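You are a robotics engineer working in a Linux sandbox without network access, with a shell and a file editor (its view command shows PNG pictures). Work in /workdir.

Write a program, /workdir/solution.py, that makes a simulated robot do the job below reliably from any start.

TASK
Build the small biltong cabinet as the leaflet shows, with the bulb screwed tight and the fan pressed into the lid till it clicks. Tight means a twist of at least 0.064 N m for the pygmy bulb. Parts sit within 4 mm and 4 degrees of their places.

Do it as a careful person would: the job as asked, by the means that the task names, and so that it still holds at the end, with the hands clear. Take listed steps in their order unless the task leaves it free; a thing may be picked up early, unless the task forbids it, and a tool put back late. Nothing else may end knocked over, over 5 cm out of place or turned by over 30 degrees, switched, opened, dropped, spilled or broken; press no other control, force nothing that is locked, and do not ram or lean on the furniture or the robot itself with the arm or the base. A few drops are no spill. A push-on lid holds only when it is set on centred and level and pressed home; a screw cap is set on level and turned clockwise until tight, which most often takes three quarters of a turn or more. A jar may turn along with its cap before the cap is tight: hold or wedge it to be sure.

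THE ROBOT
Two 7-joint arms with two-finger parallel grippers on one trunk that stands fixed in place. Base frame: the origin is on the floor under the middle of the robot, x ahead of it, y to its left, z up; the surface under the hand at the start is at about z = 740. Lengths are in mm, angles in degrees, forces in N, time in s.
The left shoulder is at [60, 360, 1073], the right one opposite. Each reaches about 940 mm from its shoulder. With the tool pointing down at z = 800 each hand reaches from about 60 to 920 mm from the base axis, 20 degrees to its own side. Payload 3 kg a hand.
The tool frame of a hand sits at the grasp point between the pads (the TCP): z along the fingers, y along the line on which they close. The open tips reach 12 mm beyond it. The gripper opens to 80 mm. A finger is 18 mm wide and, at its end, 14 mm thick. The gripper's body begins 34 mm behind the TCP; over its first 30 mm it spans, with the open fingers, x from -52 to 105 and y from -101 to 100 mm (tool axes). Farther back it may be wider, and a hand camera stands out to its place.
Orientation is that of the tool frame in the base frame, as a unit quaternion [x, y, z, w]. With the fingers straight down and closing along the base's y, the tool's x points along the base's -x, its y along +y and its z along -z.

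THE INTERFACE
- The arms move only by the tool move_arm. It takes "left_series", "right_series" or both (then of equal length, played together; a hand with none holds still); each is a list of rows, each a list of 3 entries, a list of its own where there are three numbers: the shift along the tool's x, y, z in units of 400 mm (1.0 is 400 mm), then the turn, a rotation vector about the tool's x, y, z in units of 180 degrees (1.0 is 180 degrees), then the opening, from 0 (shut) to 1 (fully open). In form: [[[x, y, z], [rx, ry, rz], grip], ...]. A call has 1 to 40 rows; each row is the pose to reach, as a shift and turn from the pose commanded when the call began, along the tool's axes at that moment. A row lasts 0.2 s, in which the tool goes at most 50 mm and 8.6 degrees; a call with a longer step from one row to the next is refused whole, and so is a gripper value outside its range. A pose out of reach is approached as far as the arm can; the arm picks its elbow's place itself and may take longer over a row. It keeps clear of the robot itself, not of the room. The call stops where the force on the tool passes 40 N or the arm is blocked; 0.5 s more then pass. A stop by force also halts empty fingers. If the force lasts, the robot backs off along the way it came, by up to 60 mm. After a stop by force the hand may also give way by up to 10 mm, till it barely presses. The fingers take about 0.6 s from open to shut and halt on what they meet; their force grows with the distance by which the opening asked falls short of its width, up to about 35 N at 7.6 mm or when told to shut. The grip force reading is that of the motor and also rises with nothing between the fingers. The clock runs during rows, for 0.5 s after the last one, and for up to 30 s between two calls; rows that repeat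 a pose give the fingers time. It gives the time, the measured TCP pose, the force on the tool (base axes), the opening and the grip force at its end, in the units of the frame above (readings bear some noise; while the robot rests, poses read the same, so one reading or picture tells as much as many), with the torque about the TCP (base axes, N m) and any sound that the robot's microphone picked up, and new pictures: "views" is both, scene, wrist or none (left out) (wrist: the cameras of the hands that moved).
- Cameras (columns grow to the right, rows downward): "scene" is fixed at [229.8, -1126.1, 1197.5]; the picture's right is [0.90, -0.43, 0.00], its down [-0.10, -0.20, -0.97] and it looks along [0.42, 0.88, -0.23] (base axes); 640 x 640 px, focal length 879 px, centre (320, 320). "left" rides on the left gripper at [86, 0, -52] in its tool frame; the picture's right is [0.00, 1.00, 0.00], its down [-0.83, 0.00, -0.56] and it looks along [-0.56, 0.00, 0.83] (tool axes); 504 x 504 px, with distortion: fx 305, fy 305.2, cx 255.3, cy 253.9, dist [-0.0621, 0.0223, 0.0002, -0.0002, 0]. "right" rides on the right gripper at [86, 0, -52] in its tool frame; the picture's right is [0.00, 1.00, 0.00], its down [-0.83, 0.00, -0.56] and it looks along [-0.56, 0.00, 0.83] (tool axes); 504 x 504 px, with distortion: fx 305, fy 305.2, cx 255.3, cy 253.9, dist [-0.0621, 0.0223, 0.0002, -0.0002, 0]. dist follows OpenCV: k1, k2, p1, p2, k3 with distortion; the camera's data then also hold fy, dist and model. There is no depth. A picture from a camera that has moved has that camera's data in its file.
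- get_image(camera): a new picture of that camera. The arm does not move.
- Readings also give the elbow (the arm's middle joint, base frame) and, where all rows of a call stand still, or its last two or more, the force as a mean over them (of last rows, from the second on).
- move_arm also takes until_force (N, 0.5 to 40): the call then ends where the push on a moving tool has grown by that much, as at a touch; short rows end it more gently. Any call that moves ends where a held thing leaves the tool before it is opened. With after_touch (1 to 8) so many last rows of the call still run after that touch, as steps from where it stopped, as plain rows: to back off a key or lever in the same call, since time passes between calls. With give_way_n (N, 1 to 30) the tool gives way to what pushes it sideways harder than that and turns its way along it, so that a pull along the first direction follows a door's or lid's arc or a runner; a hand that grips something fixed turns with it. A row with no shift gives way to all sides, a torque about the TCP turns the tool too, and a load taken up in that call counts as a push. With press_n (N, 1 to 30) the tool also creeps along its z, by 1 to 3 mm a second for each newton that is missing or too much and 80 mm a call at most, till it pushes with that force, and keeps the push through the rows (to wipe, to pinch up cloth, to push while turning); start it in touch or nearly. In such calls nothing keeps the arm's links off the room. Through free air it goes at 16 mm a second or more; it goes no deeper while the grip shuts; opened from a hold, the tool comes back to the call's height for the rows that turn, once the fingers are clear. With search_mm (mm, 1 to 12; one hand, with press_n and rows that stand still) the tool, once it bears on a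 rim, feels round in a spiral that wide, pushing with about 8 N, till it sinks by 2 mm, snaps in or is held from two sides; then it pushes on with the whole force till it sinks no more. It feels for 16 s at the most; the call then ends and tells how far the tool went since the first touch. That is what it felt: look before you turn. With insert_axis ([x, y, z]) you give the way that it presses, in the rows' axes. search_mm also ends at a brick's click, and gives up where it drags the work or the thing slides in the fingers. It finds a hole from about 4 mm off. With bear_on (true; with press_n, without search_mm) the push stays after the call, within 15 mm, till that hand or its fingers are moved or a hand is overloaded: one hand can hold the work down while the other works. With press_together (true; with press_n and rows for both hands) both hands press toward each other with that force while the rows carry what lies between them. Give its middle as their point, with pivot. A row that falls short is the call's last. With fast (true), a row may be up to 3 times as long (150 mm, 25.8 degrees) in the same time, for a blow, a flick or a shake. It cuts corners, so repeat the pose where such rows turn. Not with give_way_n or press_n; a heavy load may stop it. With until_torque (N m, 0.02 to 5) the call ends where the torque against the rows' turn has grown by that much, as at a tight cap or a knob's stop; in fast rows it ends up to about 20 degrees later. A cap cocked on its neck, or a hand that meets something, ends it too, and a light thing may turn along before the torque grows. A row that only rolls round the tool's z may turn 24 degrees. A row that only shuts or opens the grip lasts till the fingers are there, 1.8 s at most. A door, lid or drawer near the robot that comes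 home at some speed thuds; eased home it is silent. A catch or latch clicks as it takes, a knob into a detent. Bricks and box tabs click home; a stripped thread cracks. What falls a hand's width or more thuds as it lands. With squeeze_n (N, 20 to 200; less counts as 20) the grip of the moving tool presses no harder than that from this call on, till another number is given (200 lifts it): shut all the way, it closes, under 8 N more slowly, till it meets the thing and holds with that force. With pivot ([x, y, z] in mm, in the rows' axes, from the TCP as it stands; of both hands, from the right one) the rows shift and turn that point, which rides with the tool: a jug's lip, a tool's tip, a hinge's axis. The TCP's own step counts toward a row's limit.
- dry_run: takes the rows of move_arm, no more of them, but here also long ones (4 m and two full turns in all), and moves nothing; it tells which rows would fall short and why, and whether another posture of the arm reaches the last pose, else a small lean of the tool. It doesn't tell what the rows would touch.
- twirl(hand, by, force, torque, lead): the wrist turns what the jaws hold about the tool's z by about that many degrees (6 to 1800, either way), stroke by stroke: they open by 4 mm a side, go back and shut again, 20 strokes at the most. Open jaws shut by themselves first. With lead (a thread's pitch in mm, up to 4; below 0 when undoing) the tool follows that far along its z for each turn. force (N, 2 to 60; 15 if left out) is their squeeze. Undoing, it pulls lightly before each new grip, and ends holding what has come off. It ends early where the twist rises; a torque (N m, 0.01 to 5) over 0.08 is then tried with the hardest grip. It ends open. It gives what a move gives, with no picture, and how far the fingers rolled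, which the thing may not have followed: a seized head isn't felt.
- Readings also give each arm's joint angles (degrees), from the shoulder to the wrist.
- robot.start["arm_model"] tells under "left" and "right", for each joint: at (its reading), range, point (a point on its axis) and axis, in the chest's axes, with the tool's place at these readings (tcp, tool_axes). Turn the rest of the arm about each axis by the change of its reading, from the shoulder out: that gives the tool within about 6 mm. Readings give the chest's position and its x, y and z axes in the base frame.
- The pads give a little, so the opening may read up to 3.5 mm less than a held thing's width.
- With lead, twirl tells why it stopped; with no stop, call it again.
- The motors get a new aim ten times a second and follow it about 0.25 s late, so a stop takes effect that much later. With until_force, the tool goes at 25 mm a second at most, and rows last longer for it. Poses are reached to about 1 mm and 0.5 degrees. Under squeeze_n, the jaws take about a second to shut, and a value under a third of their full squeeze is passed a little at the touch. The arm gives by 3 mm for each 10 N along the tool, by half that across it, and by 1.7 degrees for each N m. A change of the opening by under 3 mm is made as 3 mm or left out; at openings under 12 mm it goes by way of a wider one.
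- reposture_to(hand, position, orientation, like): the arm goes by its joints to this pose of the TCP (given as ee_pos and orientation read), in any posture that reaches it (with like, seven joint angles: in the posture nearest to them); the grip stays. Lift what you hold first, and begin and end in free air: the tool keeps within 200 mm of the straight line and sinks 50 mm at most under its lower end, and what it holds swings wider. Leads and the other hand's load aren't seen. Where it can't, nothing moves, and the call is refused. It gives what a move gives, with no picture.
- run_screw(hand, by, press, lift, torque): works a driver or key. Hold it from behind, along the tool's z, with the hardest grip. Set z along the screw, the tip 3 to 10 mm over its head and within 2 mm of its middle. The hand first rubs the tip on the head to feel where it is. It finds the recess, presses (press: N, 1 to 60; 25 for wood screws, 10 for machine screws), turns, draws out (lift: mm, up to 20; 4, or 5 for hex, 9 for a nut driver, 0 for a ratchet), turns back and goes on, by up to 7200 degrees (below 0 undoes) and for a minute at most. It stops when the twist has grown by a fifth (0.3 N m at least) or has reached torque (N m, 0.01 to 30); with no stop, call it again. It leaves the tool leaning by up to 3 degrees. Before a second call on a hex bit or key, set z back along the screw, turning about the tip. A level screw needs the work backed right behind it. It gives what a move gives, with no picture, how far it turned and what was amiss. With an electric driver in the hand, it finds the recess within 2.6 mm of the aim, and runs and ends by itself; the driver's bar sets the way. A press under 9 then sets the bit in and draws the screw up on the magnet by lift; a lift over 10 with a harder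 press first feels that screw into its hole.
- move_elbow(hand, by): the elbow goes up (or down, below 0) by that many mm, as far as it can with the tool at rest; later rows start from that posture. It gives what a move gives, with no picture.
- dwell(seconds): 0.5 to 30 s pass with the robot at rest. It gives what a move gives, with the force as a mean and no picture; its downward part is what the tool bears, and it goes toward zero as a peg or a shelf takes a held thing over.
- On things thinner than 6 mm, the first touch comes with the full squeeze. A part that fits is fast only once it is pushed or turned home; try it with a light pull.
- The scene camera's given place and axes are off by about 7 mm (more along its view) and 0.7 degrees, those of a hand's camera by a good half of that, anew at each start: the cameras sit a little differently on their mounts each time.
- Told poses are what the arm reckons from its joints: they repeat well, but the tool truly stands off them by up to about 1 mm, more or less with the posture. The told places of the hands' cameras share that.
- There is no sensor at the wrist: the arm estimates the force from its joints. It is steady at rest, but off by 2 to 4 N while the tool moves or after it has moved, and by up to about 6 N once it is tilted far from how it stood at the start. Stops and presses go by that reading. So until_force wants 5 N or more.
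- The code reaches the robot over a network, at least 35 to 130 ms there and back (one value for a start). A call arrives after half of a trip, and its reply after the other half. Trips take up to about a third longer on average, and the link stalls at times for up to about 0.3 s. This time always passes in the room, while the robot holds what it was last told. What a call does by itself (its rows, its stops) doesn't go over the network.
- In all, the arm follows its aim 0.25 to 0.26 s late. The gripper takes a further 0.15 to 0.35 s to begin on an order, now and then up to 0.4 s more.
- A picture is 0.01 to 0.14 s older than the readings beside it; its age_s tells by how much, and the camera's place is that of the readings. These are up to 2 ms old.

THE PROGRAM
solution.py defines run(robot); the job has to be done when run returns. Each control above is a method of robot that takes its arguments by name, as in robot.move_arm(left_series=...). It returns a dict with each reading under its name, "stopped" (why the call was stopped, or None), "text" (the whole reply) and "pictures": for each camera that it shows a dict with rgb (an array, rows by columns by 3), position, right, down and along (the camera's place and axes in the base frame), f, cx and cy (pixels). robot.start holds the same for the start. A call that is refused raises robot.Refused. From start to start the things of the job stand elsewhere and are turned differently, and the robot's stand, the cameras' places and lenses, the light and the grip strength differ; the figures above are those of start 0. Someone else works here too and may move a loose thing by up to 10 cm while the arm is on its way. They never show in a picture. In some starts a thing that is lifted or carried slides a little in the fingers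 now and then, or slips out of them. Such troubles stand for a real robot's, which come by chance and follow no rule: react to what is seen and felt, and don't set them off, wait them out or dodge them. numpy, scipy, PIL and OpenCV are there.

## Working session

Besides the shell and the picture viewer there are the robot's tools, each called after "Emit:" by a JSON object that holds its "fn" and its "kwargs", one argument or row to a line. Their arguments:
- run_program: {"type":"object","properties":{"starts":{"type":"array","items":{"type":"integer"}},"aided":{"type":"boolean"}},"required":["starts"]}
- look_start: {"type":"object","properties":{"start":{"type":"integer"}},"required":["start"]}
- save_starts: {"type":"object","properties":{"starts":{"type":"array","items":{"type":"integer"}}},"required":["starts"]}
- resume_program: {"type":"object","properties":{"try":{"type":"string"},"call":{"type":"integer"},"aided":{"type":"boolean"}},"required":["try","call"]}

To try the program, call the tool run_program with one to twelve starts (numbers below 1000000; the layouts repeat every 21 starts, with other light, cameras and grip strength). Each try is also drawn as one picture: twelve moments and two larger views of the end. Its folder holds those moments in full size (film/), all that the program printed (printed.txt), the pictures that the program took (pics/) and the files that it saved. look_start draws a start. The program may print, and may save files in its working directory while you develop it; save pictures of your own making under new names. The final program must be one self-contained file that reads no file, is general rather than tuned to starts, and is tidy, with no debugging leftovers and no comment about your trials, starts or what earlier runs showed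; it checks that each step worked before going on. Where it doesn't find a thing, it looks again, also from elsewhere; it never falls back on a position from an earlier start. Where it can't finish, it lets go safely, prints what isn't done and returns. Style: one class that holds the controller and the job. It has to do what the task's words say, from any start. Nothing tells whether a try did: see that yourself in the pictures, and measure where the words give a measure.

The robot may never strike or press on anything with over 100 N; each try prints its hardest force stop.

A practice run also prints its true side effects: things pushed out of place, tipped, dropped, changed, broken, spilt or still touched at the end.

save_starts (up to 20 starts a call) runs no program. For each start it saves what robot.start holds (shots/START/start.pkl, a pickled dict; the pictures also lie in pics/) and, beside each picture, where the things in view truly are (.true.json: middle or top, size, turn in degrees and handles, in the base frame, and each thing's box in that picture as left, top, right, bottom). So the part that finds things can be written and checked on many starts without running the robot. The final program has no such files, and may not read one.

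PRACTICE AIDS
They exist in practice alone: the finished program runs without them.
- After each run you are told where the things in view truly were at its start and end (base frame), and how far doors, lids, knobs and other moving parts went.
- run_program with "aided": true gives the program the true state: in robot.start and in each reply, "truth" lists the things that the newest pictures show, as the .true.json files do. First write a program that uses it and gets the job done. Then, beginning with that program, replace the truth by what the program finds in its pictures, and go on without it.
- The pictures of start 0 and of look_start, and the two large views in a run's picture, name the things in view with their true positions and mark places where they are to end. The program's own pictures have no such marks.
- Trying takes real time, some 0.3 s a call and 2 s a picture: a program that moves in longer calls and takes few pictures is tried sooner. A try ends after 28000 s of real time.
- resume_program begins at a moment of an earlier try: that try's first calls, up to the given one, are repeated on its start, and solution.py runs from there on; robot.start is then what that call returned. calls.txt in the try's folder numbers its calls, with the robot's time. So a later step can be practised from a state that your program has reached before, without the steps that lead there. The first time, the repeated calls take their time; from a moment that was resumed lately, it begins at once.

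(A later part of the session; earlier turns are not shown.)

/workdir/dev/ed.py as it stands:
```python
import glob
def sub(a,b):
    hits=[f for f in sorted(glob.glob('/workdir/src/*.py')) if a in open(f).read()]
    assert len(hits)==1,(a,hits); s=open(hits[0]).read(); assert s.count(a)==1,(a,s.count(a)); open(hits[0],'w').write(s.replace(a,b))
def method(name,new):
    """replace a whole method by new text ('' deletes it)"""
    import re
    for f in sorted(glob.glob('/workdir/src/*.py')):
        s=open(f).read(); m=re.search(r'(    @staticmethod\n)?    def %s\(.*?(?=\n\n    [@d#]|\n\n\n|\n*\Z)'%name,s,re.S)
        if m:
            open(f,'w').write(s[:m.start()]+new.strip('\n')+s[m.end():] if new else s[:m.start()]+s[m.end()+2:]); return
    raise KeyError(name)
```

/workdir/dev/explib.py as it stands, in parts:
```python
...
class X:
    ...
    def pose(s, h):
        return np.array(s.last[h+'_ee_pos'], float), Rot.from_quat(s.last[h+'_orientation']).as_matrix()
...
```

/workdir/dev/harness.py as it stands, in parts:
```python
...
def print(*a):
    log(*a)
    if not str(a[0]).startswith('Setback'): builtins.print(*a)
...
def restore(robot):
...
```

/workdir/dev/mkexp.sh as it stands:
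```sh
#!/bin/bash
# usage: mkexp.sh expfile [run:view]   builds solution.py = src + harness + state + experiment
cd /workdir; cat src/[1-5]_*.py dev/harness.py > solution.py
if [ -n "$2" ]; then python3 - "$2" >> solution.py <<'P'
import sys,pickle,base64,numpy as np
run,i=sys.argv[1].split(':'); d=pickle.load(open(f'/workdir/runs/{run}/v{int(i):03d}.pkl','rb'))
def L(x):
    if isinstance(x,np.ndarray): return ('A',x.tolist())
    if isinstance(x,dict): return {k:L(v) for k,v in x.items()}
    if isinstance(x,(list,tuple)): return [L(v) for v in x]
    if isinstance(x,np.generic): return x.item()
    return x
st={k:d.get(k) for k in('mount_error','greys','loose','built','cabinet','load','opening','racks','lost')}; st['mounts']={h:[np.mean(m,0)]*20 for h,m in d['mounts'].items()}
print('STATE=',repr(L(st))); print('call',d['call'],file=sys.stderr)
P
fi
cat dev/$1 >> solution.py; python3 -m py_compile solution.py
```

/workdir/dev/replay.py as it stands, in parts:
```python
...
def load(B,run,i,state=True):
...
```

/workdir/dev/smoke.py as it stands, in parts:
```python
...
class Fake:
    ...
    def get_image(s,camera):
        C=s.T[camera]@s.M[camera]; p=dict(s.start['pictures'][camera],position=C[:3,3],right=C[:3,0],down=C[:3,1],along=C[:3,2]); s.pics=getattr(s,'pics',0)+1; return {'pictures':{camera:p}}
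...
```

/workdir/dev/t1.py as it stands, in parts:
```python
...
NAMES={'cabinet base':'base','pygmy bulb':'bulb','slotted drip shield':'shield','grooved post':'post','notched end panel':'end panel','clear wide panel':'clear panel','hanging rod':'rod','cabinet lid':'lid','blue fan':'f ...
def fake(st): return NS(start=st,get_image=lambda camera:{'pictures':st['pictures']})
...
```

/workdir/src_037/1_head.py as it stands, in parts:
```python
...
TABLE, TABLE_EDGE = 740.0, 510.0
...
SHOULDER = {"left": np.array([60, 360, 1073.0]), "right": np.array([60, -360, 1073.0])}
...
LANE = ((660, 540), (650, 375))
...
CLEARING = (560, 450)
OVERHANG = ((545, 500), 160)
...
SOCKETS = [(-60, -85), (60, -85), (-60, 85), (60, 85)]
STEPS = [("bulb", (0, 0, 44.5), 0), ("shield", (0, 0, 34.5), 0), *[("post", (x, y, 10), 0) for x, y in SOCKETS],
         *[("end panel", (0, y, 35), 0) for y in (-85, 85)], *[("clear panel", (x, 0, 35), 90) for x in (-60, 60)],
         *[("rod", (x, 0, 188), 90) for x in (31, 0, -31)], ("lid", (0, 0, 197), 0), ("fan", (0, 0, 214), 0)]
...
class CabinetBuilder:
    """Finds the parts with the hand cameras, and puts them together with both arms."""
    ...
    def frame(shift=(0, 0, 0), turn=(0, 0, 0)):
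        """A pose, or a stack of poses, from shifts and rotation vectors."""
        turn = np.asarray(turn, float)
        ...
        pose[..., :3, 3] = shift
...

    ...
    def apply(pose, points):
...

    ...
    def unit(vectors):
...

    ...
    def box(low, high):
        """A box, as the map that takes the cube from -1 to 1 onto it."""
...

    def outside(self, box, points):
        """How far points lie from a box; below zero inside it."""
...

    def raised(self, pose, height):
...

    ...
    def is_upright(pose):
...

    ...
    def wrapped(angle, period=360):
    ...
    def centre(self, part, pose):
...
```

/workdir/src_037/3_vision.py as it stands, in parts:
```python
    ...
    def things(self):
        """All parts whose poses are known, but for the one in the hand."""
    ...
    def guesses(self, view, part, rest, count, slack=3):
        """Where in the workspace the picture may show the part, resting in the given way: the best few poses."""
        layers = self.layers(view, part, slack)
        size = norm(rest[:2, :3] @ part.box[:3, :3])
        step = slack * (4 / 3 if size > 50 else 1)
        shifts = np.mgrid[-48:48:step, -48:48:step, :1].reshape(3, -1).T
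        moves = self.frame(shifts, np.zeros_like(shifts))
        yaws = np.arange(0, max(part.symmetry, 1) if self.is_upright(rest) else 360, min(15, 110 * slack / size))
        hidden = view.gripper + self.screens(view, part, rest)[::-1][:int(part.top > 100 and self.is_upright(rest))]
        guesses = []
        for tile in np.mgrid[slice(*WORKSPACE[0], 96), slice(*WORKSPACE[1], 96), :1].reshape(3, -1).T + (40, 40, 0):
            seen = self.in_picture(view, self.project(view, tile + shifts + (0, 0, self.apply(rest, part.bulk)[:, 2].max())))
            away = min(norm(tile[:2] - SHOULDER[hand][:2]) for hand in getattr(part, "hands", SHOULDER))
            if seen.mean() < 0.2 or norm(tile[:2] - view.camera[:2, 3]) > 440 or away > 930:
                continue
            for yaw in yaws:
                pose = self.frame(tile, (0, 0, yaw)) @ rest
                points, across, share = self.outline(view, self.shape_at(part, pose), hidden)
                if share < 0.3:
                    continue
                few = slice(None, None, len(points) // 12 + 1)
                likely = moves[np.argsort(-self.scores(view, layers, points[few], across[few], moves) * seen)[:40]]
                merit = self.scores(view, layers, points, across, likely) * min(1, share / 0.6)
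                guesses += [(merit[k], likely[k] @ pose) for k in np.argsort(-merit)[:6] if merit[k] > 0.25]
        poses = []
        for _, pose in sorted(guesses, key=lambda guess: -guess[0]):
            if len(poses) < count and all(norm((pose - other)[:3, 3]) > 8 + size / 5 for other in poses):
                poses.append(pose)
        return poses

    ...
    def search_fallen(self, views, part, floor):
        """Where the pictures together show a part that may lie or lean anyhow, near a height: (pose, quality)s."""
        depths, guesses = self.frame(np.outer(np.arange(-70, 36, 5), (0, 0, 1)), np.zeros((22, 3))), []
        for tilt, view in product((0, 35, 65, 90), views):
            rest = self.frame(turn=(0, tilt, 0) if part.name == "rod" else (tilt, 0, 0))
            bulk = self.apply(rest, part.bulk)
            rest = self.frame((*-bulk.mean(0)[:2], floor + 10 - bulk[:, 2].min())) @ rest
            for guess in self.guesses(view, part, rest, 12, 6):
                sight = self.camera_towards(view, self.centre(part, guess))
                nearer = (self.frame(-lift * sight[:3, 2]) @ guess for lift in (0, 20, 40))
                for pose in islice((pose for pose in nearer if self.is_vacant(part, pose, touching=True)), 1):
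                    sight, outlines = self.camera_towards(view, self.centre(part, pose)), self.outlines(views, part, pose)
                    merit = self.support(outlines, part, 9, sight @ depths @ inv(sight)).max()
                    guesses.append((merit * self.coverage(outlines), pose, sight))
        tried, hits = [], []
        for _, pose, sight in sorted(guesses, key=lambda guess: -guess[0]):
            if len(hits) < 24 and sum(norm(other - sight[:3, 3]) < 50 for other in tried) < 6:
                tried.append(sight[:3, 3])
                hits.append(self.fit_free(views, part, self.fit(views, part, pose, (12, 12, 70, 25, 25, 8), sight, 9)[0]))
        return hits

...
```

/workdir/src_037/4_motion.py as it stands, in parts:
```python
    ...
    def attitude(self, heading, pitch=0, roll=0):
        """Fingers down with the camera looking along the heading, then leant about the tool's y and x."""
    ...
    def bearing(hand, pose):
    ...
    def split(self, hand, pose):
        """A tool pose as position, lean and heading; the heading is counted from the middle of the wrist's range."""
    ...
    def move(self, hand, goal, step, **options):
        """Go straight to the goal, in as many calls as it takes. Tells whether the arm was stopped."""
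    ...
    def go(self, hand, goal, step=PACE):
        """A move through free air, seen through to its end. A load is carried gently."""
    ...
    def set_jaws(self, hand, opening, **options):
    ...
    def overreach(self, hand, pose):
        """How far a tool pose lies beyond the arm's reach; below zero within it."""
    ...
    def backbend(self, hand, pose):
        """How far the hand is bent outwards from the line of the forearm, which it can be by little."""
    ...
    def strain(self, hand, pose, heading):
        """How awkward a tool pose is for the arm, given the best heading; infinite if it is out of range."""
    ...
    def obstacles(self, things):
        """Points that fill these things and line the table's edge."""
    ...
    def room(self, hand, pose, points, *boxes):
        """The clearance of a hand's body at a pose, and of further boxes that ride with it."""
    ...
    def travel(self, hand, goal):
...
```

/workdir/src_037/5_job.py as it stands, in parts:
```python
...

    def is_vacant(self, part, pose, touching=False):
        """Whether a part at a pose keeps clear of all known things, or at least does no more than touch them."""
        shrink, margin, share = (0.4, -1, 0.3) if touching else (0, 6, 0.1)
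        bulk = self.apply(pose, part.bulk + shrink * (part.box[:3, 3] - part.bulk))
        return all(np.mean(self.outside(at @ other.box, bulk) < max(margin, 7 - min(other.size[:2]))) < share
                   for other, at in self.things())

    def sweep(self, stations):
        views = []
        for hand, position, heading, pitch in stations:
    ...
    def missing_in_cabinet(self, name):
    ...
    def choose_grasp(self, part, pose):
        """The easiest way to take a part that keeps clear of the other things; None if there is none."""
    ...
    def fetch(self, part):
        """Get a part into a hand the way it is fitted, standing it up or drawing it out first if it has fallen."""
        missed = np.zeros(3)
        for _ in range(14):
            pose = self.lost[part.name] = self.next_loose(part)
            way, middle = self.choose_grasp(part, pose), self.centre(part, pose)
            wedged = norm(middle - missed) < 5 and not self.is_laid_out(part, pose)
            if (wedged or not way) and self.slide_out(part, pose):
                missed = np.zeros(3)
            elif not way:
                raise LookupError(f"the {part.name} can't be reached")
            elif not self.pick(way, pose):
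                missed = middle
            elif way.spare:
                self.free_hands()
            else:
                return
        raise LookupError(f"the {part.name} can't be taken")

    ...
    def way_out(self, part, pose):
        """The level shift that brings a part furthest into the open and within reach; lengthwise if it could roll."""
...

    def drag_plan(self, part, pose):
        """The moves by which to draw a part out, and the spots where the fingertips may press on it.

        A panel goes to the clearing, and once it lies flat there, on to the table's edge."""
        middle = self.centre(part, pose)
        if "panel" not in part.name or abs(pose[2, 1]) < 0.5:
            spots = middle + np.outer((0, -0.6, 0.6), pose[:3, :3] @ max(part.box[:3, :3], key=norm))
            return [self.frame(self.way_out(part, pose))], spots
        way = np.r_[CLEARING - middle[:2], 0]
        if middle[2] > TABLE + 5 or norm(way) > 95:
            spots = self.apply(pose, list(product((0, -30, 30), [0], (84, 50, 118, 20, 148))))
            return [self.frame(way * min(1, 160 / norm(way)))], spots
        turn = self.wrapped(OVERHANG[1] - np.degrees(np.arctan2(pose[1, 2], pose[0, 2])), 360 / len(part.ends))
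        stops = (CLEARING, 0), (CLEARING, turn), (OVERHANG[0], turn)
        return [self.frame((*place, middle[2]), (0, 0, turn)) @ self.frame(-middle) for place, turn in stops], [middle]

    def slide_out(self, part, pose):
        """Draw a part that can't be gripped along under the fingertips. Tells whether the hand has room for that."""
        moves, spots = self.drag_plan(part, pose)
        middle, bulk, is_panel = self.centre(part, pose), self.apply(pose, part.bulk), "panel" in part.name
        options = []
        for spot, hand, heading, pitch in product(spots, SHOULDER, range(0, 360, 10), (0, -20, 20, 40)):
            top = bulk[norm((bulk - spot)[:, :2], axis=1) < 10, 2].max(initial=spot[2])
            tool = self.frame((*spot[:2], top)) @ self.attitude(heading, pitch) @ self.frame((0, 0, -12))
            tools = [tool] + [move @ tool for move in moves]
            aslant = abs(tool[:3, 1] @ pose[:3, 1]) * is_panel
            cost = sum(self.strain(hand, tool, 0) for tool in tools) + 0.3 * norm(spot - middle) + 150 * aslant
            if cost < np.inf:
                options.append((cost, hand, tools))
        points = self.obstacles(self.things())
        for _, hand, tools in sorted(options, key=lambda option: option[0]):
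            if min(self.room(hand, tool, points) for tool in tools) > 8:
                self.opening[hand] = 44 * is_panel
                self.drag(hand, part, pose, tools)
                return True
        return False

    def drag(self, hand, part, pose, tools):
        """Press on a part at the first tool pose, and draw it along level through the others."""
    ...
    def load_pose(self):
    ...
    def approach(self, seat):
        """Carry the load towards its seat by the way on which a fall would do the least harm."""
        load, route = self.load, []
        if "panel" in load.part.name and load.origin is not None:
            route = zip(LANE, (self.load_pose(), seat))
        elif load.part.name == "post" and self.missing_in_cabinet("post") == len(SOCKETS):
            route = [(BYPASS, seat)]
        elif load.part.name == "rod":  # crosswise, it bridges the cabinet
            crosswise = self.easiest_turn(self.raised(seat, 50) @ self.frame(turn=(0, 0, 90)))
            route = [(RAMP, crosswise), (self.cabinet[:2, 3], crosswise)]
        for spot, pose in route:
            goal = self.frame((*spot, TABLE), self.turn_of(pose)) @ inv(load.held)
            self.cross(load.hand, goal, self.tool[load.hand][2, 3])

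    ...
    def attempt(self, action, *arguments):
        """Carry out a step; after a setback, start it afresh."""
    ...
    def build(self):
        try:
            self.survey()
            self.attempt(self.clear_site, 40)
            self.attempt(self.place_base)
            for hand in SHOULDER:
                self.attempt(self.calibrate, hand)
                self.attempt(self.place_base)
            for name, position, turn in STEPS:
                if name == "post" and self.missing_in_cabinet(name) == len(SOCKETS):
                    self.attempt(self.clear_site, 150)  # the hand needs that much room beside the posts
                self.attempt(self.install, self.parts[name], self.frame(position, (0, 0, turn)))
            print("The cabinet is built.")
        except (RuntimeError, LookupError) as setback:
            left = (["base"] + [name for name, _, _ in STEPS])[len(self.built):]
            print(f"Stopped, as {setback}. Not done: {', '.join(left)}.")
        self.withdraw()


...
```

```bash
cd /workdir/dev && cat > x5.py <<'E'
def run(robot):
    try:
        B=restore(robot); B.robot.verbose=0; part=B.parts['shield']; hand='left'
        def where():
            t=[t for t in robot.get_image(camera=hand)['truth']+robot.get_image(camera='scene')['truth'] if 'shield' in t['name']][0]
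            print('  shield',t['centre'],t['tilt'],'dist',norm(np.array(t['centre'][:2])-SHOULDER[hand][:2]).round()); return np.array(t['centre'],float)
        c=where()
        def pinch(c,short,pull,z=778,lean=45):
            out=B.unit((c-SHOULDER[hand])*(1,1,0)); tool=B.frame((*(c-short*out)[:2],z))@B.attitude(B.bearing(hand,B.frame(c)),lean)
            print('short',short,'over',B.overreach(hand,tool).round()); B.opening[hand]=80
            B.travel(hand,tool@B.frame((0,0,-45))); B.move(hand,tool,4,until_force=8); print('  miss',B.apply(inv(tool),B.tool[hand][:3,3]),B.joints[hand])
            B.set_jaws(hand,0,squeeze_n=20); print('  w',B.width[hand])
            B.move(hand,B.frame(-pull*out)@B.tool[hand],5); print('  w',B.width[hand]); B.set_jaws(hand,80); B.go(hand,B.tool[hand]@B.frame((0,0,-60)),15)
            return where()
        c=pinch(c,27,15)
        for short in (24,29,33,36): c=pinch(c,short,6)
    except Exception: print(traceback.format_exc()[-500:])
E
./mkexp.sh x5.py 037_start76:55
```

```text
call 214
```

Emit:
{"fn": "resume_program", "kwargs": {
  "try": "037_start76",
  "call": 214,
  "aided": true
}}

```text
start 76: the program ran to its end; ended at 649 s after 58 calls; force stops 0; side effects: none; picture: runs/038_start76/film.png
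truly, at the start (base frame, mm): cabinet base middle [774.0, 182.0, 768.0], turned -96.0 degrees; grooved post middle [738.0, 417.0, 843.0], turned -90.0 degrees; grooved post middle [738.0, 353.0, 843.0], turned -90.0 degrees; grooved post middle [802.0, 417.0, 843.0], turned -90.0 degrees; grooved post middle [802.0, 353.0, 843.0], turned -90.0 degrees; clear wide panel middle [810.0, 555.0, 832.0], turned -90.0 degrees; notched end panel middle [690.0, 555.0, 832.0], turned -90.0 degrees; clear wide panel middle [870.0, 555.0, 832.0], turned -90.0 degrees; notched end panel middle [750.0, 555.0, 832.0], turned -90.0 degrees; hanging rod middle [660.0, -150.0, 764.0], turned -90.0 degrees; hanging rod middle [694.0, -150.0, 764.0], turned -90.0 degrees; hanging rod middle [730.0, -150.0, 764.0], turned -90.0 degrees; slotted drip shield middle [850.0, 17.0, 778.0], turned -88.0 degrees; cabinet lid middle [855.0, -148.0, 756.0], turned -86.0 degrees; pygmy bulb middle [670.0, 15.0, 771.0], turned -90.0 degrees; blue fan middle [757.0, 22.0, 756.0], turned -90.0 degrees
truly, at the end (base frame, mm): cabinet base middle [599.0, 160.0, 768.0], turned -90.0 degrees; grooved post middle [738.0, 417.0, 843.0], turned -90.0 degrees; grooved post middle [738.0, 353.0, 843.0], turned -90.0 degrees; grooved post middle [802.0, 417.0, 843.0], turned -90.0 degrees; grooved post middle [802.0, 353.0, 843.0], turned -90.0 degrees; clear wide panel middle [810.0, 555.0, 832.0], turned -90.0 degrees; notched end panel middle [690.0, 555.0, 832.0], turned -90.0 degrees; clear wide panel middle [870.0, 555.0, 832.0], turned -90.0 degrees; notched end panel middle [750.0, 555.0, 832.0], turned -90.0 degrees; hanging rod middle [660.0, -150.0, 764.0], turned -90.0 degrees; hanging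 rod middle [694.0, -150.0, 764.0], turned -90.0 degrees; hanging rod middle [730.0, -150.0, 764.0], turned -90.0 degrees; slotted drip shield middle [941.0, 21.0, 778.0], turned -59.0 degrees; cabinet lid middle [855.0, -148.0, 756.0], turned -86.0 degrees; pygmy bulb middle [599.0, 160.0, 811.0], turned -118.0 degrees; blue fan middle [757.0, 22.0, 756.0], turned -90.0 degrees
  shield [922.0, 37.0, 778.0] 0 dist 921.0
short 27 over 5.0
  miss [ 0.4  0.1 -0.7] [20.0, 86.3, 1.0, 37.8, -2.6, 11.4, 1.6]
  w 0.0
  w 0.0
  shield [937.0, 29.0, 778.0] 0 dist 937.0
short 24 over 24.0
  miss [  1.   -0.1 -18.2] [20.2, 92.0, 1.5, 25.5, -1.7, 17.8, 0.1]
  w 0.0
  w 0.0
  shield [940.0, 24.0, 778.0] 0 dist 942.0
short 29 over 23.0
  miss [  0.4   0.2 -18.2] [20.9, 89.6, 0.1, 29.9, -0.2, 15.6, 0.0]
  w 0.0
  w 0.0
  shield [941.0, 22.0, 778.0] 0 dist 944.0
short 33 over 21.0
  miss [  0.4   0.1 -15.1] [21.0, 92.0, 0.0, 26.1, 0.4, 16.8, -0.4]
  w 0.0
  w 0.0
  shield [941.0, 21.0, 778.0] 0 dist 944.0
short 36 over 18.0
  miss [  1.4  -0.  -12. ] [21.2, 91.6, -0.7, 27.0, 0.2, 16.4, 0.8]
  w 0.0
  w 0.0
  shield [941.0, 21.0, 778.0] 0 dist 944.0
```

```bash
cd /workdir/dev && cat > x5.py <<'E'
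def run(robot):
    try:
        B=restore(robot); B.robot.verbose=0; part=B.parts['shield']; hand='left'
        def where():
            t=[t for t in robot.get_image(camera=hand)['truth']+robot.get_image(camera='scene')['truth'] if 'shield' in t['name']][0]
            print('  shield',t['centre'],t['tilt'],'dist',norm(np.array(t['centre'][:2])-SHOULDER[hand][:2]).round()); return np.array(t['centre'],float),t['tilt']
        c,_=where()
        def press(c,e,pull,lean=38):
            out=B.unit((c-SHOULDER[hand])*(1,1,0)); b=B.bearing(hand,B.frame(c))
            att=max((B.attitude(b-90,0,r) for r in (lean,-lean)),key=lambda T:T[:3,2]@out); s=np.sign(att[:3,1]@out)
            tool=B.frame((*(c+e*out)[:2],817-abs(e)*8/28))@att@B.frame((0,-40*s,-12))
            print('e',e,'over',B.overreach(hand,tool).round(),B.overreach(hand,B.raised(tool,20)).round(),B.backbend(hand,tool).round()); B.opening[hand]=80
            B.travel(hand,B.raised(tool,20)); print('  touch',B.move(hand,B.raised(tool,-10),2,until_force=6),(B.tool[hand]-tool)[:3,3],B.joints[hand])
            for k in range(2):
                B.move(hand,B.frame(-pull/2*out)@B.tool[hand],2.5,press_n=6); print('  at',(B.tool[hand]-tool)[:3,3]); where()
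            B.go(hand,B.raised(B.tool[hand],50),15)
            return where()
        for e,pull in((10,24),(0,30),(-12,70)):
            c,t=press(c,e,pull)
            if t>5: break
    except Exception: print(traceback.format_exc()[-500:])
E
./mkexp.sh x5.py 037_start76:55
```

```text
call 214
```

Emit:
{"fn": "resume_program", "kwargs": {
  "try": "037_start76",
  "call": 214,
  "aided": true
}}

```text
start 76: the program ran to its end; ended at 613 s after 47 calls; force stops 0; side effects: none; picture: runs/039_start76/film.png
truly, at the start (base frame, mm): cabinet base middle [774.0, 182.0, 768.0], turned -96.0 degrees; grooved post middle [738.0, 417.0, 843.0], turned -90.0 degrees; grooved post middle [738.0, 353.0, 843.0], turned -90.0 degrees; grooved post middle [802.0, 417.0, 843.0], turned -90.0 degrees; grooved post middle [802.0, 353.0, 843.0], turned -90.0 degrees; clear wide panel middle [810.0, 555.0, 832.0], turned -90.0 degrees; notched end panel middle [690.0, 555.0, 832.0], turned -90.0 degrees; clear wide panel middle [870.0, 555.0, 832.0], turned -90.0 degrees; notched end panel middle [750.0, 555.0, 832.0], turned -90.0 degrees; hanging rod middle [660.0, -150.0, 764.0], turned -90.0 degrees; hanging rod middle [694.0, -150.0, 764.0], turned -90.0 degrees; hanging rod middle [730.0, -150.0, 764.0], turned -90.0 degrees; slotted drip shield middle [850.0, 17.0, 778.0], turned -88.0 degrees; cabinet lid middle [855.0, -148.0, 756.0], turned -86.0 degrees; pygmy bulb middle [670.0, 15.0, 771.0], turned -90.0 degrees; blue fan middle [757.0, 22.0, 756.0], turned -90.0 degrees
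truly, at the end (base frame, mm): cabinet base middle [599.0, 160.0, 768.0], turned -90.0 degrees; grooved post middle [738.0, 417.0, 843.0], turned -90.0 degrees; grooved post middle [738.0, 353.0, 843.0], turned -90.0 degrees; grooved post middle [802.0, 417.0, 843.0], turned -90.0 degrees; grooved post middle [802.0, 353.0, 843.0], turned -90.0 degrees; clear wide panel middle [810.0, 555.0, 832.0], turned -90.0 degrees; notched end panel middle [690.0, 555.0, 832.0], turned -90.0 degrees; clear wide panel middle [870.0, 555.0, 832.0], turned -90.0 degrees; notched end panel middle [750.0, 555.0, 832.0], turned -90.0 degrees; hanging rod middle [660.0, -150.0, 764.0], turned -90.0 degrees; hanging rod middle [694.0, -150.0, 764.0], turned -90.0 degrees; hanging rod middle [730.0, -150.0, 764.0], turned -90.0 degrees; slotted drip shield middle [884.0, 52.0, 768.0], turned -111.0 degrees; cabinet lid middle [855.0, -148.0, 756.0], turned -86.0 degrees; pygmy bulb middle [599.0, 160.0, 811.0], turned -118.0 degrees; blue fan middle [757.0, 22.0, 756.0], turned -90.0 degrees
  shield [922.0, 37.0, 778.0] 0 dist 921.0
e 10 over 2.0 -2.0 -20.0
  touch True [ 1.1  0.1 -1.2] [17.6, 82.2, 6.3, 39.3, -10.3, 20.4, -85.8]
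  at [-5.5  2.4 -1.5]
  shield [917.0, 39.0, 778.0] 0 dist 915.0
  at [-13.3   5.6  -1.8]
  shield [909.0, 42.0, 778.0] 0 dist 907.0
  shield [907.0, 43.0, 778.0] 0 dist 904.0
e 0 over -24.0 -28.0 -11.0
  touch True [ 0.5 -0.1 -1.7] [16.1, 71.1, 5.7, 60.2, -14.6, 10.5, -81.0]
  at [-7.2  1.7 -0.8]
  shield [903.0, 44.0, 780.0] 4 dist 900.0
  at [-20.2   6.6   1.1]
  shield [896.0, 47.0, 784.0] 14 dist 893.0
  shield [914.0, 43.0, 778.0] 0 dist 911.0
e -12 over -28.0 -33.0 -9.0
  touch True [ 0.6 -0.1 -0.3] [15.0, 70.1, 6.6, 62.4, -17.8, 9.7, -79.1]
  at [-23.5   9.2  -3.2]
  shield [904.0, 46.0, 785.0] 16 dist 901.0
  at [-55.4  20.3 -13.8]
  shield [886.0, 53.0, 786.0] 51 dist 881.0
  shield [884.0, 52.0, 768.0] 90 dist 880.0
```

```bash
cd /workdir/dev && cat > p15.py <<'E'
from ed import *
sub("or away > 930:","or away > 1000:")
method('is_vacant','''
    def is_vacant(self, part, pose, touching=False):
        """Whether a part at a pose keeps clear of all known things, or at least does no more than touch them."""
        shrink, margin, share = (0.4, -1, 0.3) if touching else (0, 6, 0.1)
        bulk = self.apply(pose, part.bulk + shrink * (part.box[:3, 3] - part.bulk))
        inside = [self.outside(at @ other.box, bulk) < max(margin, 7 - min(other.size[:2]))
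                  for other, at in self.things()]
        return np.mean(inside + [bulk[:, 2] < TABLE - 10], axis=1).max() < share
''')
method('drag_plan','''
    def drag_plan(self, part, pose):
        """The moves by which to draw a part out, and the spots where the fingertips may press on it, the best first.

        A shield that stands slides if it is drawn by the far side of its roof, and else tips over towards the hand.
        A panel goes to the clearing, and once it lies flat there, on to the table's edge."""
        middle = self.centre(part, pose)
        if "panel" not in part.name or abs(pose[2, 1]) < 0.5:
            way = self.way_out(part, pose)
            if part.name == "shield" and self.is_upright(pose):
                return [self.frame(way)], middle + np.outer((-12, -4, 4, 12, 22), self.unit(way))
            return [self.frame(way)], middle + np.outer((0, -0.6, 0.6), pose[:3, :3] @ max(part.box[:3, :3], key=norm))
        way = np.r_[CLEARING - middle[:2], 0]
        if middle[2] > TABLE + 5 or norm(way) > 95:
            spots = self.apply(pose, list(product((0, -30, 30), [0], (84, 50, 118, 20, 148))))
            return [self.frame(way * min(1, 160 / norm(way)))], spots
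        turn = self.wrapped(OVERHANG[1] - np.degrees(np.arctan2(pose[1, 2], pose[0, 2])), 360 / len(part.ends))
        stops = (CLEARING, 0), (CLEARING, turn), (OVERHANG[0], turn)
        return [self.frame((*place, middle[2]), (0, 0, turn)) @ self.frame(-middle) for place, turn in stops], [middle]

    def presses(self, part, spot):
        """Tool poses that put fingertips on a spot, with the jaws' opening. One finger of the open hand reaches furthest."""
        for heading in range(0, 360, 10):
            for pitch in (0, -20, 20, 40):
                yield self.frame(spot) @ self.attitude(heading, pitch) @ self.frame((0, 0, -12)), 44 * ("panel" in part.name)
            for roll in (-38, -30, 30, 38) if part.name == "shield" and spot[2] > TABLE + 65 else ():
                yield self.frame(spot) @ self.attitude(heading, 0, roll) @ self.frame((0, np.copysign(40, roll), -12)), 80
''')
method('slide_out','''
    def slide_out(self, part, pose):
        """Draw a part that can't be gripped along under the fingertips. Tells whether the hand has room for that."""
        moves, spots = self.drag_plan(part, pose)
        bulk, options = self.apply(pose, part.bulk), []
        for spot, hand in product(spots, SHOULDER):
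            top = bulk[norm((bulk - spot)[:, :2], axis=1) < 10, 2].max(initial=spot[2])
            for tool, opening in self.presses(part, (*spot[:2], top)):
                tools = [tool] + [move @ tool for move in moves]
                aslant = abs(tool[:3, 1] @ pose[:3, 1]) * ("panel" in part.name)
                aside = norm(spot - spots[0]) * (10 if self.is_upright(pose) else 0.3)
                cost = sum(self.strain(hand, tool, 0) for tool in tools) + aside + 150 * aslant
                if cost < np.inf:
                    options.append((cost, hand, tools, opening))
        points = self.obstacles(self.things())
        for _, hand, tools, opening in sorted(options, key=lambda option: option[0]):
            if min(self.room(hand, tool, points) for tool in tools) > 8:
                self.opening[hand] = opening
                self.drag(hand, part, pose, tools)
                return True
        return False
''')
sub('''            route = zip(LANE, (self.load_pose(), seat))
''','''            lengthwise = seat if load.part.name == "clear panel" else self.load_pose()  # so it can't roll off the edge
            route = zip(LANE, (self.load_pose(), lengthwise))
''')
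E
python3 p15.py && cat > t39.py <<'E'
from t1 import *
d=pickle.load(open('/workdir/runs/037_start76/v055.pkl','rb'))
st=pickle.load(open('/workdir/shots/0/start.pkl','rb'))
B=CabinetBuilder(fake(st)); B.cabinet=d['cabinet']; B.loose=[(B.parts[n],P) for n,P in d['loose']]; B.built=[(B.parts[n],P) for n,P in d['built']]; B.racks=[(B.parts[n].rack,P) for n,P in d['racks']]
B.can_follow=lambda *a:True
def drag(hand,part,pose,tools):
    T=tools[0]; tip=[B.apply(T,(0,s*40,12)) for s in (-1,1)]
    print('   drag',hand,B.opening[hand],B.split(hand,T).round(),'shift',(tools[1]-T)[:2,3].round(),'tips',[(t-pose[:3,3]).round().tolist() for t in tip] if B.opening[hand]==80 else (B.apply(T,(0,0,12))-pose[:3,3]).round())
B.drag=drag
p=B.parts['shield']
for xy in ((900,37),(910,37),(924,39),(935,20),(945,0),(940,-15),(960,150),(980,130),(890,300)):
    P=B.frame((*xy,740)); t0=time.time(); w=B.choose_grasp(p,P); print(xy,round(min(norm(np.array(xy)-SHOULDER[h][:2]) for h in SHOULDER)),w and round(w.cost))
    if not w: print('  ',B.slide_out(p,P),round(time.time()-t0))
E
python3 t39.py
```

```text
(900, 37) 900 59
(910, 37) 909 None
   drag left 80 [885.  51. 799. -15. -26.  60.] shift [-78.  45.] tips [[10.0, -6.0, 69.0], [-50.0, 29.0, 29.0]]
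   True 1
(924, 39) 922 None
   drag left 80 [885.  61. 799. -15. -26.  60.] shift [-78.  45.] tips [[-3.0, 2.0, 69.0], [-63.0, 37.0, 29.0]]
   True 1
(935, 20) 939 None
   drag left 80 [881.  51. 799. -15. -26.  60.] shift [-78.  45.] tips [[-19.0, 11.0, 69.0], [-79.0, 46.0, 29.0]]
   True 1
(945, 0) 955 None
   False 1
(940, -15) 945 None
   False 1
(960, 150) 924 None
   drag left 80 [925. 150. 794.  -0. -38. -90.] shift [-90.   0.] tips [[-59.0, 0.0, 20.0], [4.0, 0.0, 69.0]]
   True 1
(980, 130) 948 None
   drag left 80 [919. 130. 794.  -0. -38. -90.] shift [-90.   0.] tips [[-85.0, 0.0, 20.0], [-22.0, 0.0, 69.0]]
   True 1
(890, 300) 832 None
   drag left 80 [874. 268. 794.  33. -19. -30.] shift [-61. -35.] tips [[-28.0, -53.0, 20.0], [3.0, 2.0, 69.0]]
   True 2
```

```bash
cd /workdir/dev && ls ../shots | tr '\n' ' '; cat > t40.py <<'E'
from t1 import *
OFF={'rod':0,'end panel':0,'clear panel':0}
for k in range(20):
    st=pickle.load(open(f'/workdir/shots/{k}/start.pkl','rb')); B=CabinetBuilder(fake(st)); B.can_follow=lambda *a:True
    T=json.load(open(f'/workdir/shots/{k}/pics/000_scene.true.json'))['things']
    L=[(B.parts[NAMES[t['name']]],B.frame((*t['centre'][:2],740+B.parts[NAMES[t['name']]].rest),(0,0,t['yaw']+OFF.get(NAMES[t['name']],90)))) for t in T if t['name'] in NAMES]
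    B.racks=[(p.rack,P) for p,P in L if p.rack]
    F=[(p,P) for p,P in L if p.name=='fan']
    if not F: print(k,'no fan'); continue
    fan,P=F[0]; out=[]
    for gone in ((),('base','bulb'),('base','bulb','shield')):
        B.loose=[(p,Q) for p,Q in L if p is not fan and p.name not in gone]+[(B.parts['base'],B.frame((598,160,740)))]*bool(gone)
        w=B.choose_grasp(fan,P)
        out.append(f"{w.cost:.0f}/lean{norm(B.split(w.hand,P@w.tool)[3:5]):.0f}/gap{B.room(w.hand,P@w.tool,B.obstacles(B.things())):.0f}" if w else 'NONE')
    print(k,P[:2,3],*out)
E
python3 t40.py
```

```text
0 1 10 11 12 13 14 15 16 17 18 19 2 3 4 5 6 7 8 9 0 [746.  -2.] 29/lean3/gap7 0/lean0/gap28 0/lean0/gap28
1 [746.  22.] 34/lean0/gap12 2/lean3/gap26 2/lean3/gap26
2 [772.  42.] 39/lean15/gap10 24/lean21/gap18 18/lean9/gap17
3 [741.  17.] 34/lean3/gap7 5/lean3/gap19 0/lean0/gap28
4 [737.  28.] 40/lean6/gap7 1/lean0/gap28 1/lean0/gap28
5 [747.  11.] 36/lean3/gap7 4/lean3/gap19 2/lean3/gap26
6 [789. -23.] 28/lean12/gap7 18/lean18/gap16 8/lean6/gap22
7 [645. 109.] 9/lean9/gap17 NONE NONE
8 [772.   9.] 32/lean15/gap13 14/lean9/gap17 7/lean6/gap22
9 [790.  21.] 112/lean21/gap6 27/lean18/gap18 23/lean9/gap17
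10 [782. -12.] 14/lean6/gap15 7/lean6/gap22 7/lean6/gap22
11 [745.  20.] 38/lean3/gap7 2/lean3/gap20 2/lean3/gap26
12 [745.  -5.] 20/lean15/gap17 0/lean0/gap28 0/lean0/gap28
13 [757.  22.] 39/lean15/gap11 8/lean6/gap17 3/lean6/gap22
14 [765.  16.] 36/lean15/gap10 22/lean9/gap12 4/lean6/gap22
15 [654. 108.] 10/lean0/gap24 NONE NONE
16 [641.  77.] 15/lean15/gap18 NONE NONE
17 [753.  11.] 34/lean9/gap10 2/lean3/gap26 2/lean3/gap26
18 [759.  13.] 37/lean15/gap10 22/lean9/gap12 3/lean6/gap22
19 [735.  11.] 29/lean6/gap9 5/lean0/gap28 5/lean0/gap28
```

```bash
cd /workdir/dev && python3 - <<'E'
from ed import *
sub('''                if name == "post" and self.missing_in_cabinet(name) == len(SOCKETS):
                    self.attempt(self.clear_site, 150)  # the hand needs that much room beside the posts
''','''                if name == "shield":
                    self.attempt(self.clear_site, 150)  # the hand needs that much room from here on
''')
E
sed -i "s/^p=B.parts\['shield'\]/p=B.parts['shield']; B.loose=[(q,P) for q,P in B.loose if q.name!='fan']/" t39.py; python3 t39.py
cat > x6.py <<'E'
def run(robot):
    try:
        B=restore(robot); B.robot.verbose=0; B.fresh=True
        B.attempt(B.clear_site,150)
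        B.attempt(B.install,B.parts['shield'],B.frame(STEPS[1][1]))
    except Exception: print(traceback.format_exc()[-500:])
E
./mkexp.sh x6.py 037_start76:55
```

```text
(900, 37) 900 59
(910, 37) 909 None
   drag left 80 [885.  51. 799. -15. -26.  60.] shift [-78.  45.] tips [[10.0, -6.0, 69.0], [-50.0, 29.0, 29.0]]
   True 1
(924, 39) 922 None
   drag left 80 [885.  61. 799. -15. -26.  60.] shift [-78.  45.] tips [[-3.0, 2.0, 69.0], [-63.0, 37.0, 29.0]]
   True 1
(935, 20) 939 None
   drag left 80 [881.  51. 799. -15. -26.  60.] shift [-78.  45.] tips [[-19.0, 11.0, 69.0], [-79.0, 46.0, 29.0]]
   True 1
(945, 0) 955 None
   False 1
(940, -15) 945 None
   False 1
(960, 150) 924 None
   drag left 80 [925. 150. 794.  -0. -38. -90.] shift [-90.   0.] tips [[-59.0, 0.0, 20.0], [4.0, 0.0, 69.0]]
   True 1
(980, 130) 948 None
   drag left 80 [919. 130. 794.  -0. -38. -90.] shift [-90.   0.] tips [[-85.0, 0.0, 20.0], [-22.0, 0.0, 69.0]]
   True 1
(890, 300) 832 None
   drag left 80 [874. 268. 794.  33. -19. -30.] shift [-61. -35.] tips [[-28.0, -53.0, 20.0], [3.0, 2.0, 69.0]]
   True 2call 214
```

Emit:
{"fn": "resume_program", "kwargs": {
  "try": "037_start76",
  "call": 214
}}

```text
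start 76: the program ran to its end; ended at 777 s after 109 calls; force stops 0; side effects: none; picture: runs/040_start76/film.png
truly, at the start (base frame, mm): cabinet base middle [774.0, 182.0, 768.0], turned -96.0 degrees; grooved post middle [738.0, 417.0, 843.0], turned -90.0 degrees; grooved post middle [738.0, 353.0, 843.0], turned -90.0 degrees; grooved post middle [802.0, 417.0, 843.0], turned -90.0 degrees; grooved post middle [802.0, 353.0, 843.0], turned -90.0 degrees; clear wide panel middle [810.0, 555.0, 832.0], turned -90.0 degrees; notched end panel middle [690.0, 555.0, 832.0], turned -90.0 degrees; clear wide panel middle [870.0, 555.0, 832.0], turned -90.0 degrees; notched end panel middle [750.0, 555.0, 832.0], turned -90.0 degrees; hanging rod middle [660.0, -150.0, 764.0], turned -90.0 degrees; hanging rod middle [694.0, -150.0, 764.0], turned -90.0 degrees; hanging rod middle [730.0, -150.0, 764.0], turned -90.0 degrees; slotted drip shield middle [850.0, 17.0, 778.0], turned -88.0 degrees; cabinet lid middle [855.0, -148.0, 756.0], turned -86.0 degrees; pygmy bulb middle [670.0, 15.0, 771.0], turned -90.0 degrees; blue fan middle [757.0, 22.0, 756.0], turned -90.0 degrees
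truly, at the end (base frame, mm): cabinet base middle [599.0, 160.0, 768.0], turned -90.0 degrees; grooved post middle [738.0, 417.0, 843.0], turned -90.0 degrees; grooved post middle [738.0, 353.0, 843.0], turned -90.0 degrees; grooved post middle [802.0, 417.0, 843.0], turned -90.0 degrees; grooved post middle [802.0, 353.0, 843.0], turned -90.0 degrees; clear wide panel middle [810.0, 555.0, 832.0], turned -90.0 degrees; notched end panel middle [690.0, 555.0, 832.0], turned -90.0 degrees; clear wide panel middle [870.0, 555.0, 832.0], turned -90.0 degrees; notched end panel middle [750.0, 555.0, 832.0], turned -90.0 degrees; hanging rod middle [660.0, -150.0, 764.0], turned -90.0 degrees; hanging rod middle [694.0, -150.0, 764.0], turned -90.0 degrees; hanging rod middle [730.0, -150.0, 764.0], turned -90.0 degrees; slotted drip shield middle [598.0, 160.0, 813.0], turned -86.0 degrees; cabinet lid middle [855.0, -148.0, 756.0], turned -86.0 degrees; blue fan middle [557.0, -151.0, 756.0], turned -99.0 degrees
```

```bash
cd /workdir/dev && grep -E "grasp|slid|drag|confirm|Setback|lower_to|STOP|SHORT" ../runs/040_start76/log.txt | cut -c1-200; cat >> t39.py <<'E'
P=B.frame((924,39,740)); moves,spots=B.drag_plan(p,P); pts=B.obstacles(B.things())
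for s in spots:
    o=[(sum(B.strain('left',t,0) for t in (T,moves[0]@T)),B.overreach('left',T),B.room('left',T,pts),B.room('left',moves[0]@T,pts),*B.split('left',T)[3:]) for T,op in B.presses(p,(*s[:2],809))]
    print(s-P[:3,3],np.array(sorted(o)[:3]).round().tolist())
E
python3 t39.py | tail -5
```

```text
   grasp fan right [752.8  23.2 769.    3.   -5.2  30. ] cost 3 over -21 dry 0
   lower_to fan ([,560,-150,,756]|0) tool [ 560. -150.  769.    2.   -6.   20.]
   v9 confirm ([924,,38,774]|1) q 0.83 0.83 0.58 0.58 True ([924,,39,774]|1) 
   no grasp shield [924.9  40.1 741.3]
   drag [895.1  55.5 799.5] -> [826.9, 89.9, 798.2] [6.6, -3.0, 19.1] [-19.  -33.   59.9]
   [54] SHORT move_arm [824.4, 91.4, 824.7] [11.5, 56.5, 11.0, 84.4, 10.9, 2.6, 63.9] 
   [55] t=669 slid ([924,,39,776]|3) -> ([857,,73,776]|3) True
   v15 confirm ([851,,72,775]|0) q 0.77 0.77 0.57 0.57 True ([851,,72,774]|0) 
   grasp shield left [ 851.1   72.5  803.3   -7.9  -20.2 -201.1] cost 19 over -20 dry 0
[10.39 -6.   34.5 ] [[inf, 6.0, 18.0, 7.0, -13.0, -36.0, -110.0], [inf, 6.0, 18.0, 7.0, -13.0, -36.0, 70.0], [inf, 8.0, 18.0, 9.0, -19.0, -33.0, 60.0]]
[ 3.46 -2.   34.5 ] [[69.0, 0.0, 18.0, 7.0, -19.0, -33.0, 60.0], [70.0, 0.0, 18.0, 6.0, -7.0, -37.0, -100.0], [71.0, -1.0, 18.0, 5.0, -13.0, -36.0, 70.0]]
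[-3.46  2.   34.5 ] [[61.0, 1.0, 38.0, 14.0, -15.0, -26.0, 60.0], [61.0, 1.0, 38.0, 11.0, -5.0, -30.0, -100.0], [61.0, -1.0, 38.0, 11.0, -10.0, -28.0, 70.0]]
[-10.39   6.    34.5 ] [[53.0, -7.0, 38.0, 8.0, -15.0, -26.0, 60.0], [53.0, -7.0, 38.0, 5.0, -5.0, -30.0, -100.0], [53.0, -9.0, 38.0, 5.0, -10.0, -28.0, 70.0]]
[-19.05  11.    34.5 ] [[46.0, -17.0, 38.0, 4.0, -15.0, -26.0, 60.0], [46.0, -17.0, 38.0, 4.0, -5.0, -30.0, -100.0], [46.0, -11.0, 38.0, 7.0, -19.0, -23.0, 50.0]]
```

```bash
cd /workdir/dev && python3 - <<'E'
from ed import *
sub("return [self.frame(way)], middle + np.outer((-12, -4, 4, 12, 22), self.unit(way))","return [self.frame(0.75 * way)], middle + np.outer((-12, -6, 0, 8, 15, 22), self.unit(way))")
E
sed -i 's/P=B.frame((924,39,740)); moves/P=B.frame((945,0,740)); moves/' t39.py; python3 t39.py
```

```text
(900, 37) 900 59
(910, 37) 909 None
   drag left 80 [887.  50. 794. -19. -33.  60.] shift [-58.  34.] tips [[10.0, -6.0, 69.0], [-44.0, 26.0, 20.0]]
   True 1
(924, 39) 922 None
   drag left 80 [896.  55. 794. -19. -33.  60.] shift [-58.  34.] tips [[5.0, -3.0, 69.0], [-49.0, 29.0, 20.0]]
   True 1
(935, 20) 939 None
   drag left 80 [ 892.   37.  794.  -13.  -36. -110.] shift [-58.  34.] tips [[-66.0, 26.0, 20.0], [-7.0, 4.0, 69.0]]
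   True 1
(945, 0) 955 None
   False 1
(940, -15) 945 None
   False 1
(960, 150) 924 None
   drag left 80 [ 928.  157.  794.   -7.  -37. -100.] shift [-68.   0.] tips [[-56.0, 11.0, 20.0], [6.0, 0.0, 69.0]]
   True 1
(980, 130) 948 None
   drag left 80 [ 920.  137.  794.   -7.  -37. -100.] shift [-68.   0.] tips [[-84.0, 11.0, 20.0], [-22.0, 0.0, 69.0]]
   True 1
(890, 300) 832 None
   drag left 80 [876. 269. 794.  33. -19. -30.] shift [-45. -26.] tips [[-26.0, -52.0, 20.0], [5.0, 3.0, 69.0]]
   True 2
[10.39 -6.   34.5 ] [[inf, 39.0, 18.0, 18.0, -13.0, -36.0, -110.0], [inf, 39.0, 18.0, 18.0, -13.0, -36.0, 70.0], [inf, 40.0, 18.0, 18.0, -19.0, -33.0, 60.0]]
[ 5.2 -3.  34.5] [[inf, 33.0, 18.0, 18.0, -13.0, -36.0, -110.0], [inf, 33.0, 18.0, 18.0, -13.0, -36.0, 70.0], [inf, 34.0, 18.0, 18.0, -19.0, -33.0, -120.0]]
[ 0.   0.  34.5] [[inf, 28.0, 18.0, 18.0, -13.0, -36.0, -110.0], [inf, 28.0, 18.0, 18.0, -13.0, -36.0, 70.0], [inf, 29.0, 18.0, 18.0, -19.0, -33.0, 60.0]]
[-6.93  4.   34.5 ] [[inf, 20.0, 18.0, 16.0, -13.0, -36.0, -110.0], [inf, 20.0, 18.0, 16.0, -13.0, -36.0, 70.0], [inf, 21.0, 18.0, 17.0, -19.0, -33.0, 60.0]]
[-12.99   7.5   34.5 ] [[inf, 13.0, 18.0, 14.0, -13.0, -36.0, 70.0], [inf, 13.0, 18.0, 14.0, -13.0, -36.0, -110.0], [inf, 14.0, 18.0, 15.0, -19.0, -33.0, 60.0]]
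[-19.05  11.    34.5 ] [[inf, 6.0, 18.0, 12.0, -13.0, -36.0, 70.0], [inf, 6.0, 18.0, 12.0, -13.0, -36.0, -110.0], [inf, 7.0, 18.0, 14.0, -19.0, -33.0, 60.0]]
```

```bash
cd /workdir/dev && tail -2 ../runs/038_start76/calls.txt && ./mkexp.sh x6.py 037_start76:55
```

```text
271 649.2 s get_image
272 649.4 s get_imagecall 214
```

Emit:
{"fn": "resume_program", "kwargs": {
  "try": "038_start76",
  "call": 270
}}

```text
start 76: the program ran to its end; ended at 1900 s after 583 calls; force stops 0; side effects: none; picture: runs/041_start76/film.png
truly, at the start (base frame, mm): cabinet base middle [774.0, 182.0, 768.0], turned -96.0 degrees; grooved post middle [738.0, 417.0, 843.0], turned -90.0 degrees; grooved post middle [738.0, 353.0, 843.0], turned -90.0 degrees; grooved post middle [802.0, 417.0, 843.0], turned -90.0 degrees; grooved post middle [802.0, 353.0, 843.0], turned -90.0 degrees; clear wide panel middle [810.0, 555.0, 832.0], turned -90.0 degrees; notched end panel middle [690.0, 555.0, 832.0], turned -90.0 degrees; clear wide panel middle [870.0, 555.0, 832.0], turned -90.0 degrees; notched end panel middle [750.0, 555.0, 832.0], turned -90.0 degrees; hanging rod middle [660.0, -150.0, 764.0], turned -90.0 degrees; hanging rod middle [694.0, -150.0, 764.0], turned -90.0 degrees; hanging rod middle [730.0, -150.0, 764.0], turned -90.0 degrees; slotted drip shield middle [850.0, 17.0, 778.0], turned -88.0 degrees; cabinet lid middle [855.0, -148.0, 756.0], turned -86.0 degrees; pygmy bulb middle [670.0, 15.0, 771.0], turned -90.0 degrees; blue fan middle [757.0, 22.0, 756.0], turned -90.0 degrees
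truly, at the end (base frame, mm): cabinet base middle [599.0, 160.0, 768.0], turned -90.0 degrees; grooved post middle [738.0, 417.0, 843.0], turned -90.0 degrees; grooved post middle [738.0, 353.0, 843.0], turned -90.0 degrees; grooved post middle [802.0, 417.0, 843.0], turned -90.0 degrees; grooved post middle [802.0, 353.0, 843.0], turned -90.0 degrees; clear wide panel middle [810.0, 555.0, 832.0], turned -90.0 degrees; notched end panel middle [690.0, 555.0, 832.0], turned -90.0 degrees; clear wide panel middle [870.0, 555.0, 832.0], turned -90.0 degrees; notched end panel middle [750.0, 555.0, 832.0], turned -90.0 degrees; hanging rod middle [660.0, -150.0, 764.0], turned -90.0 degrees; hanging rod middle [694.0, -150.0, 764.0], turned -90.0 degrees; hanging rod middle [730.0, -150.0, 764.0], turned -90.0 degrees; slotted drip shield middle [893.0, 34.0, 778.0], turned -167.0 degrees; cabinet lid middle [855.0, -148.0, 756.0], turned -86.0 degrees; pygmy bulb middle [599.0, 160.0, 811.0], turned -118.0 degrees; blue fan middle [559.0, -151.0, 756.0], turned -99.0 degrees
mpt
    return super().attempt(action,*a)
           ~~~~~~~~~~~~~~~^^^^^^^^^^^
  File "solution.py", line 1602, in attempt
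    return action(*arguments)
  File "solution.py", line 1767, in install
    return super().install(part,place)
           ~~~~~~~~~~~~~~~^^^^^^^^^^^^
  File "solution.py", line 1555, in install
    self.fetch(part)
    ~~~~~~~~~~^^^^^^
  File "solution.py", line 1121, in fetch
    raise LookupError(f"the {part.name} can't be taken")
LookupError: the shield can't be taken
```

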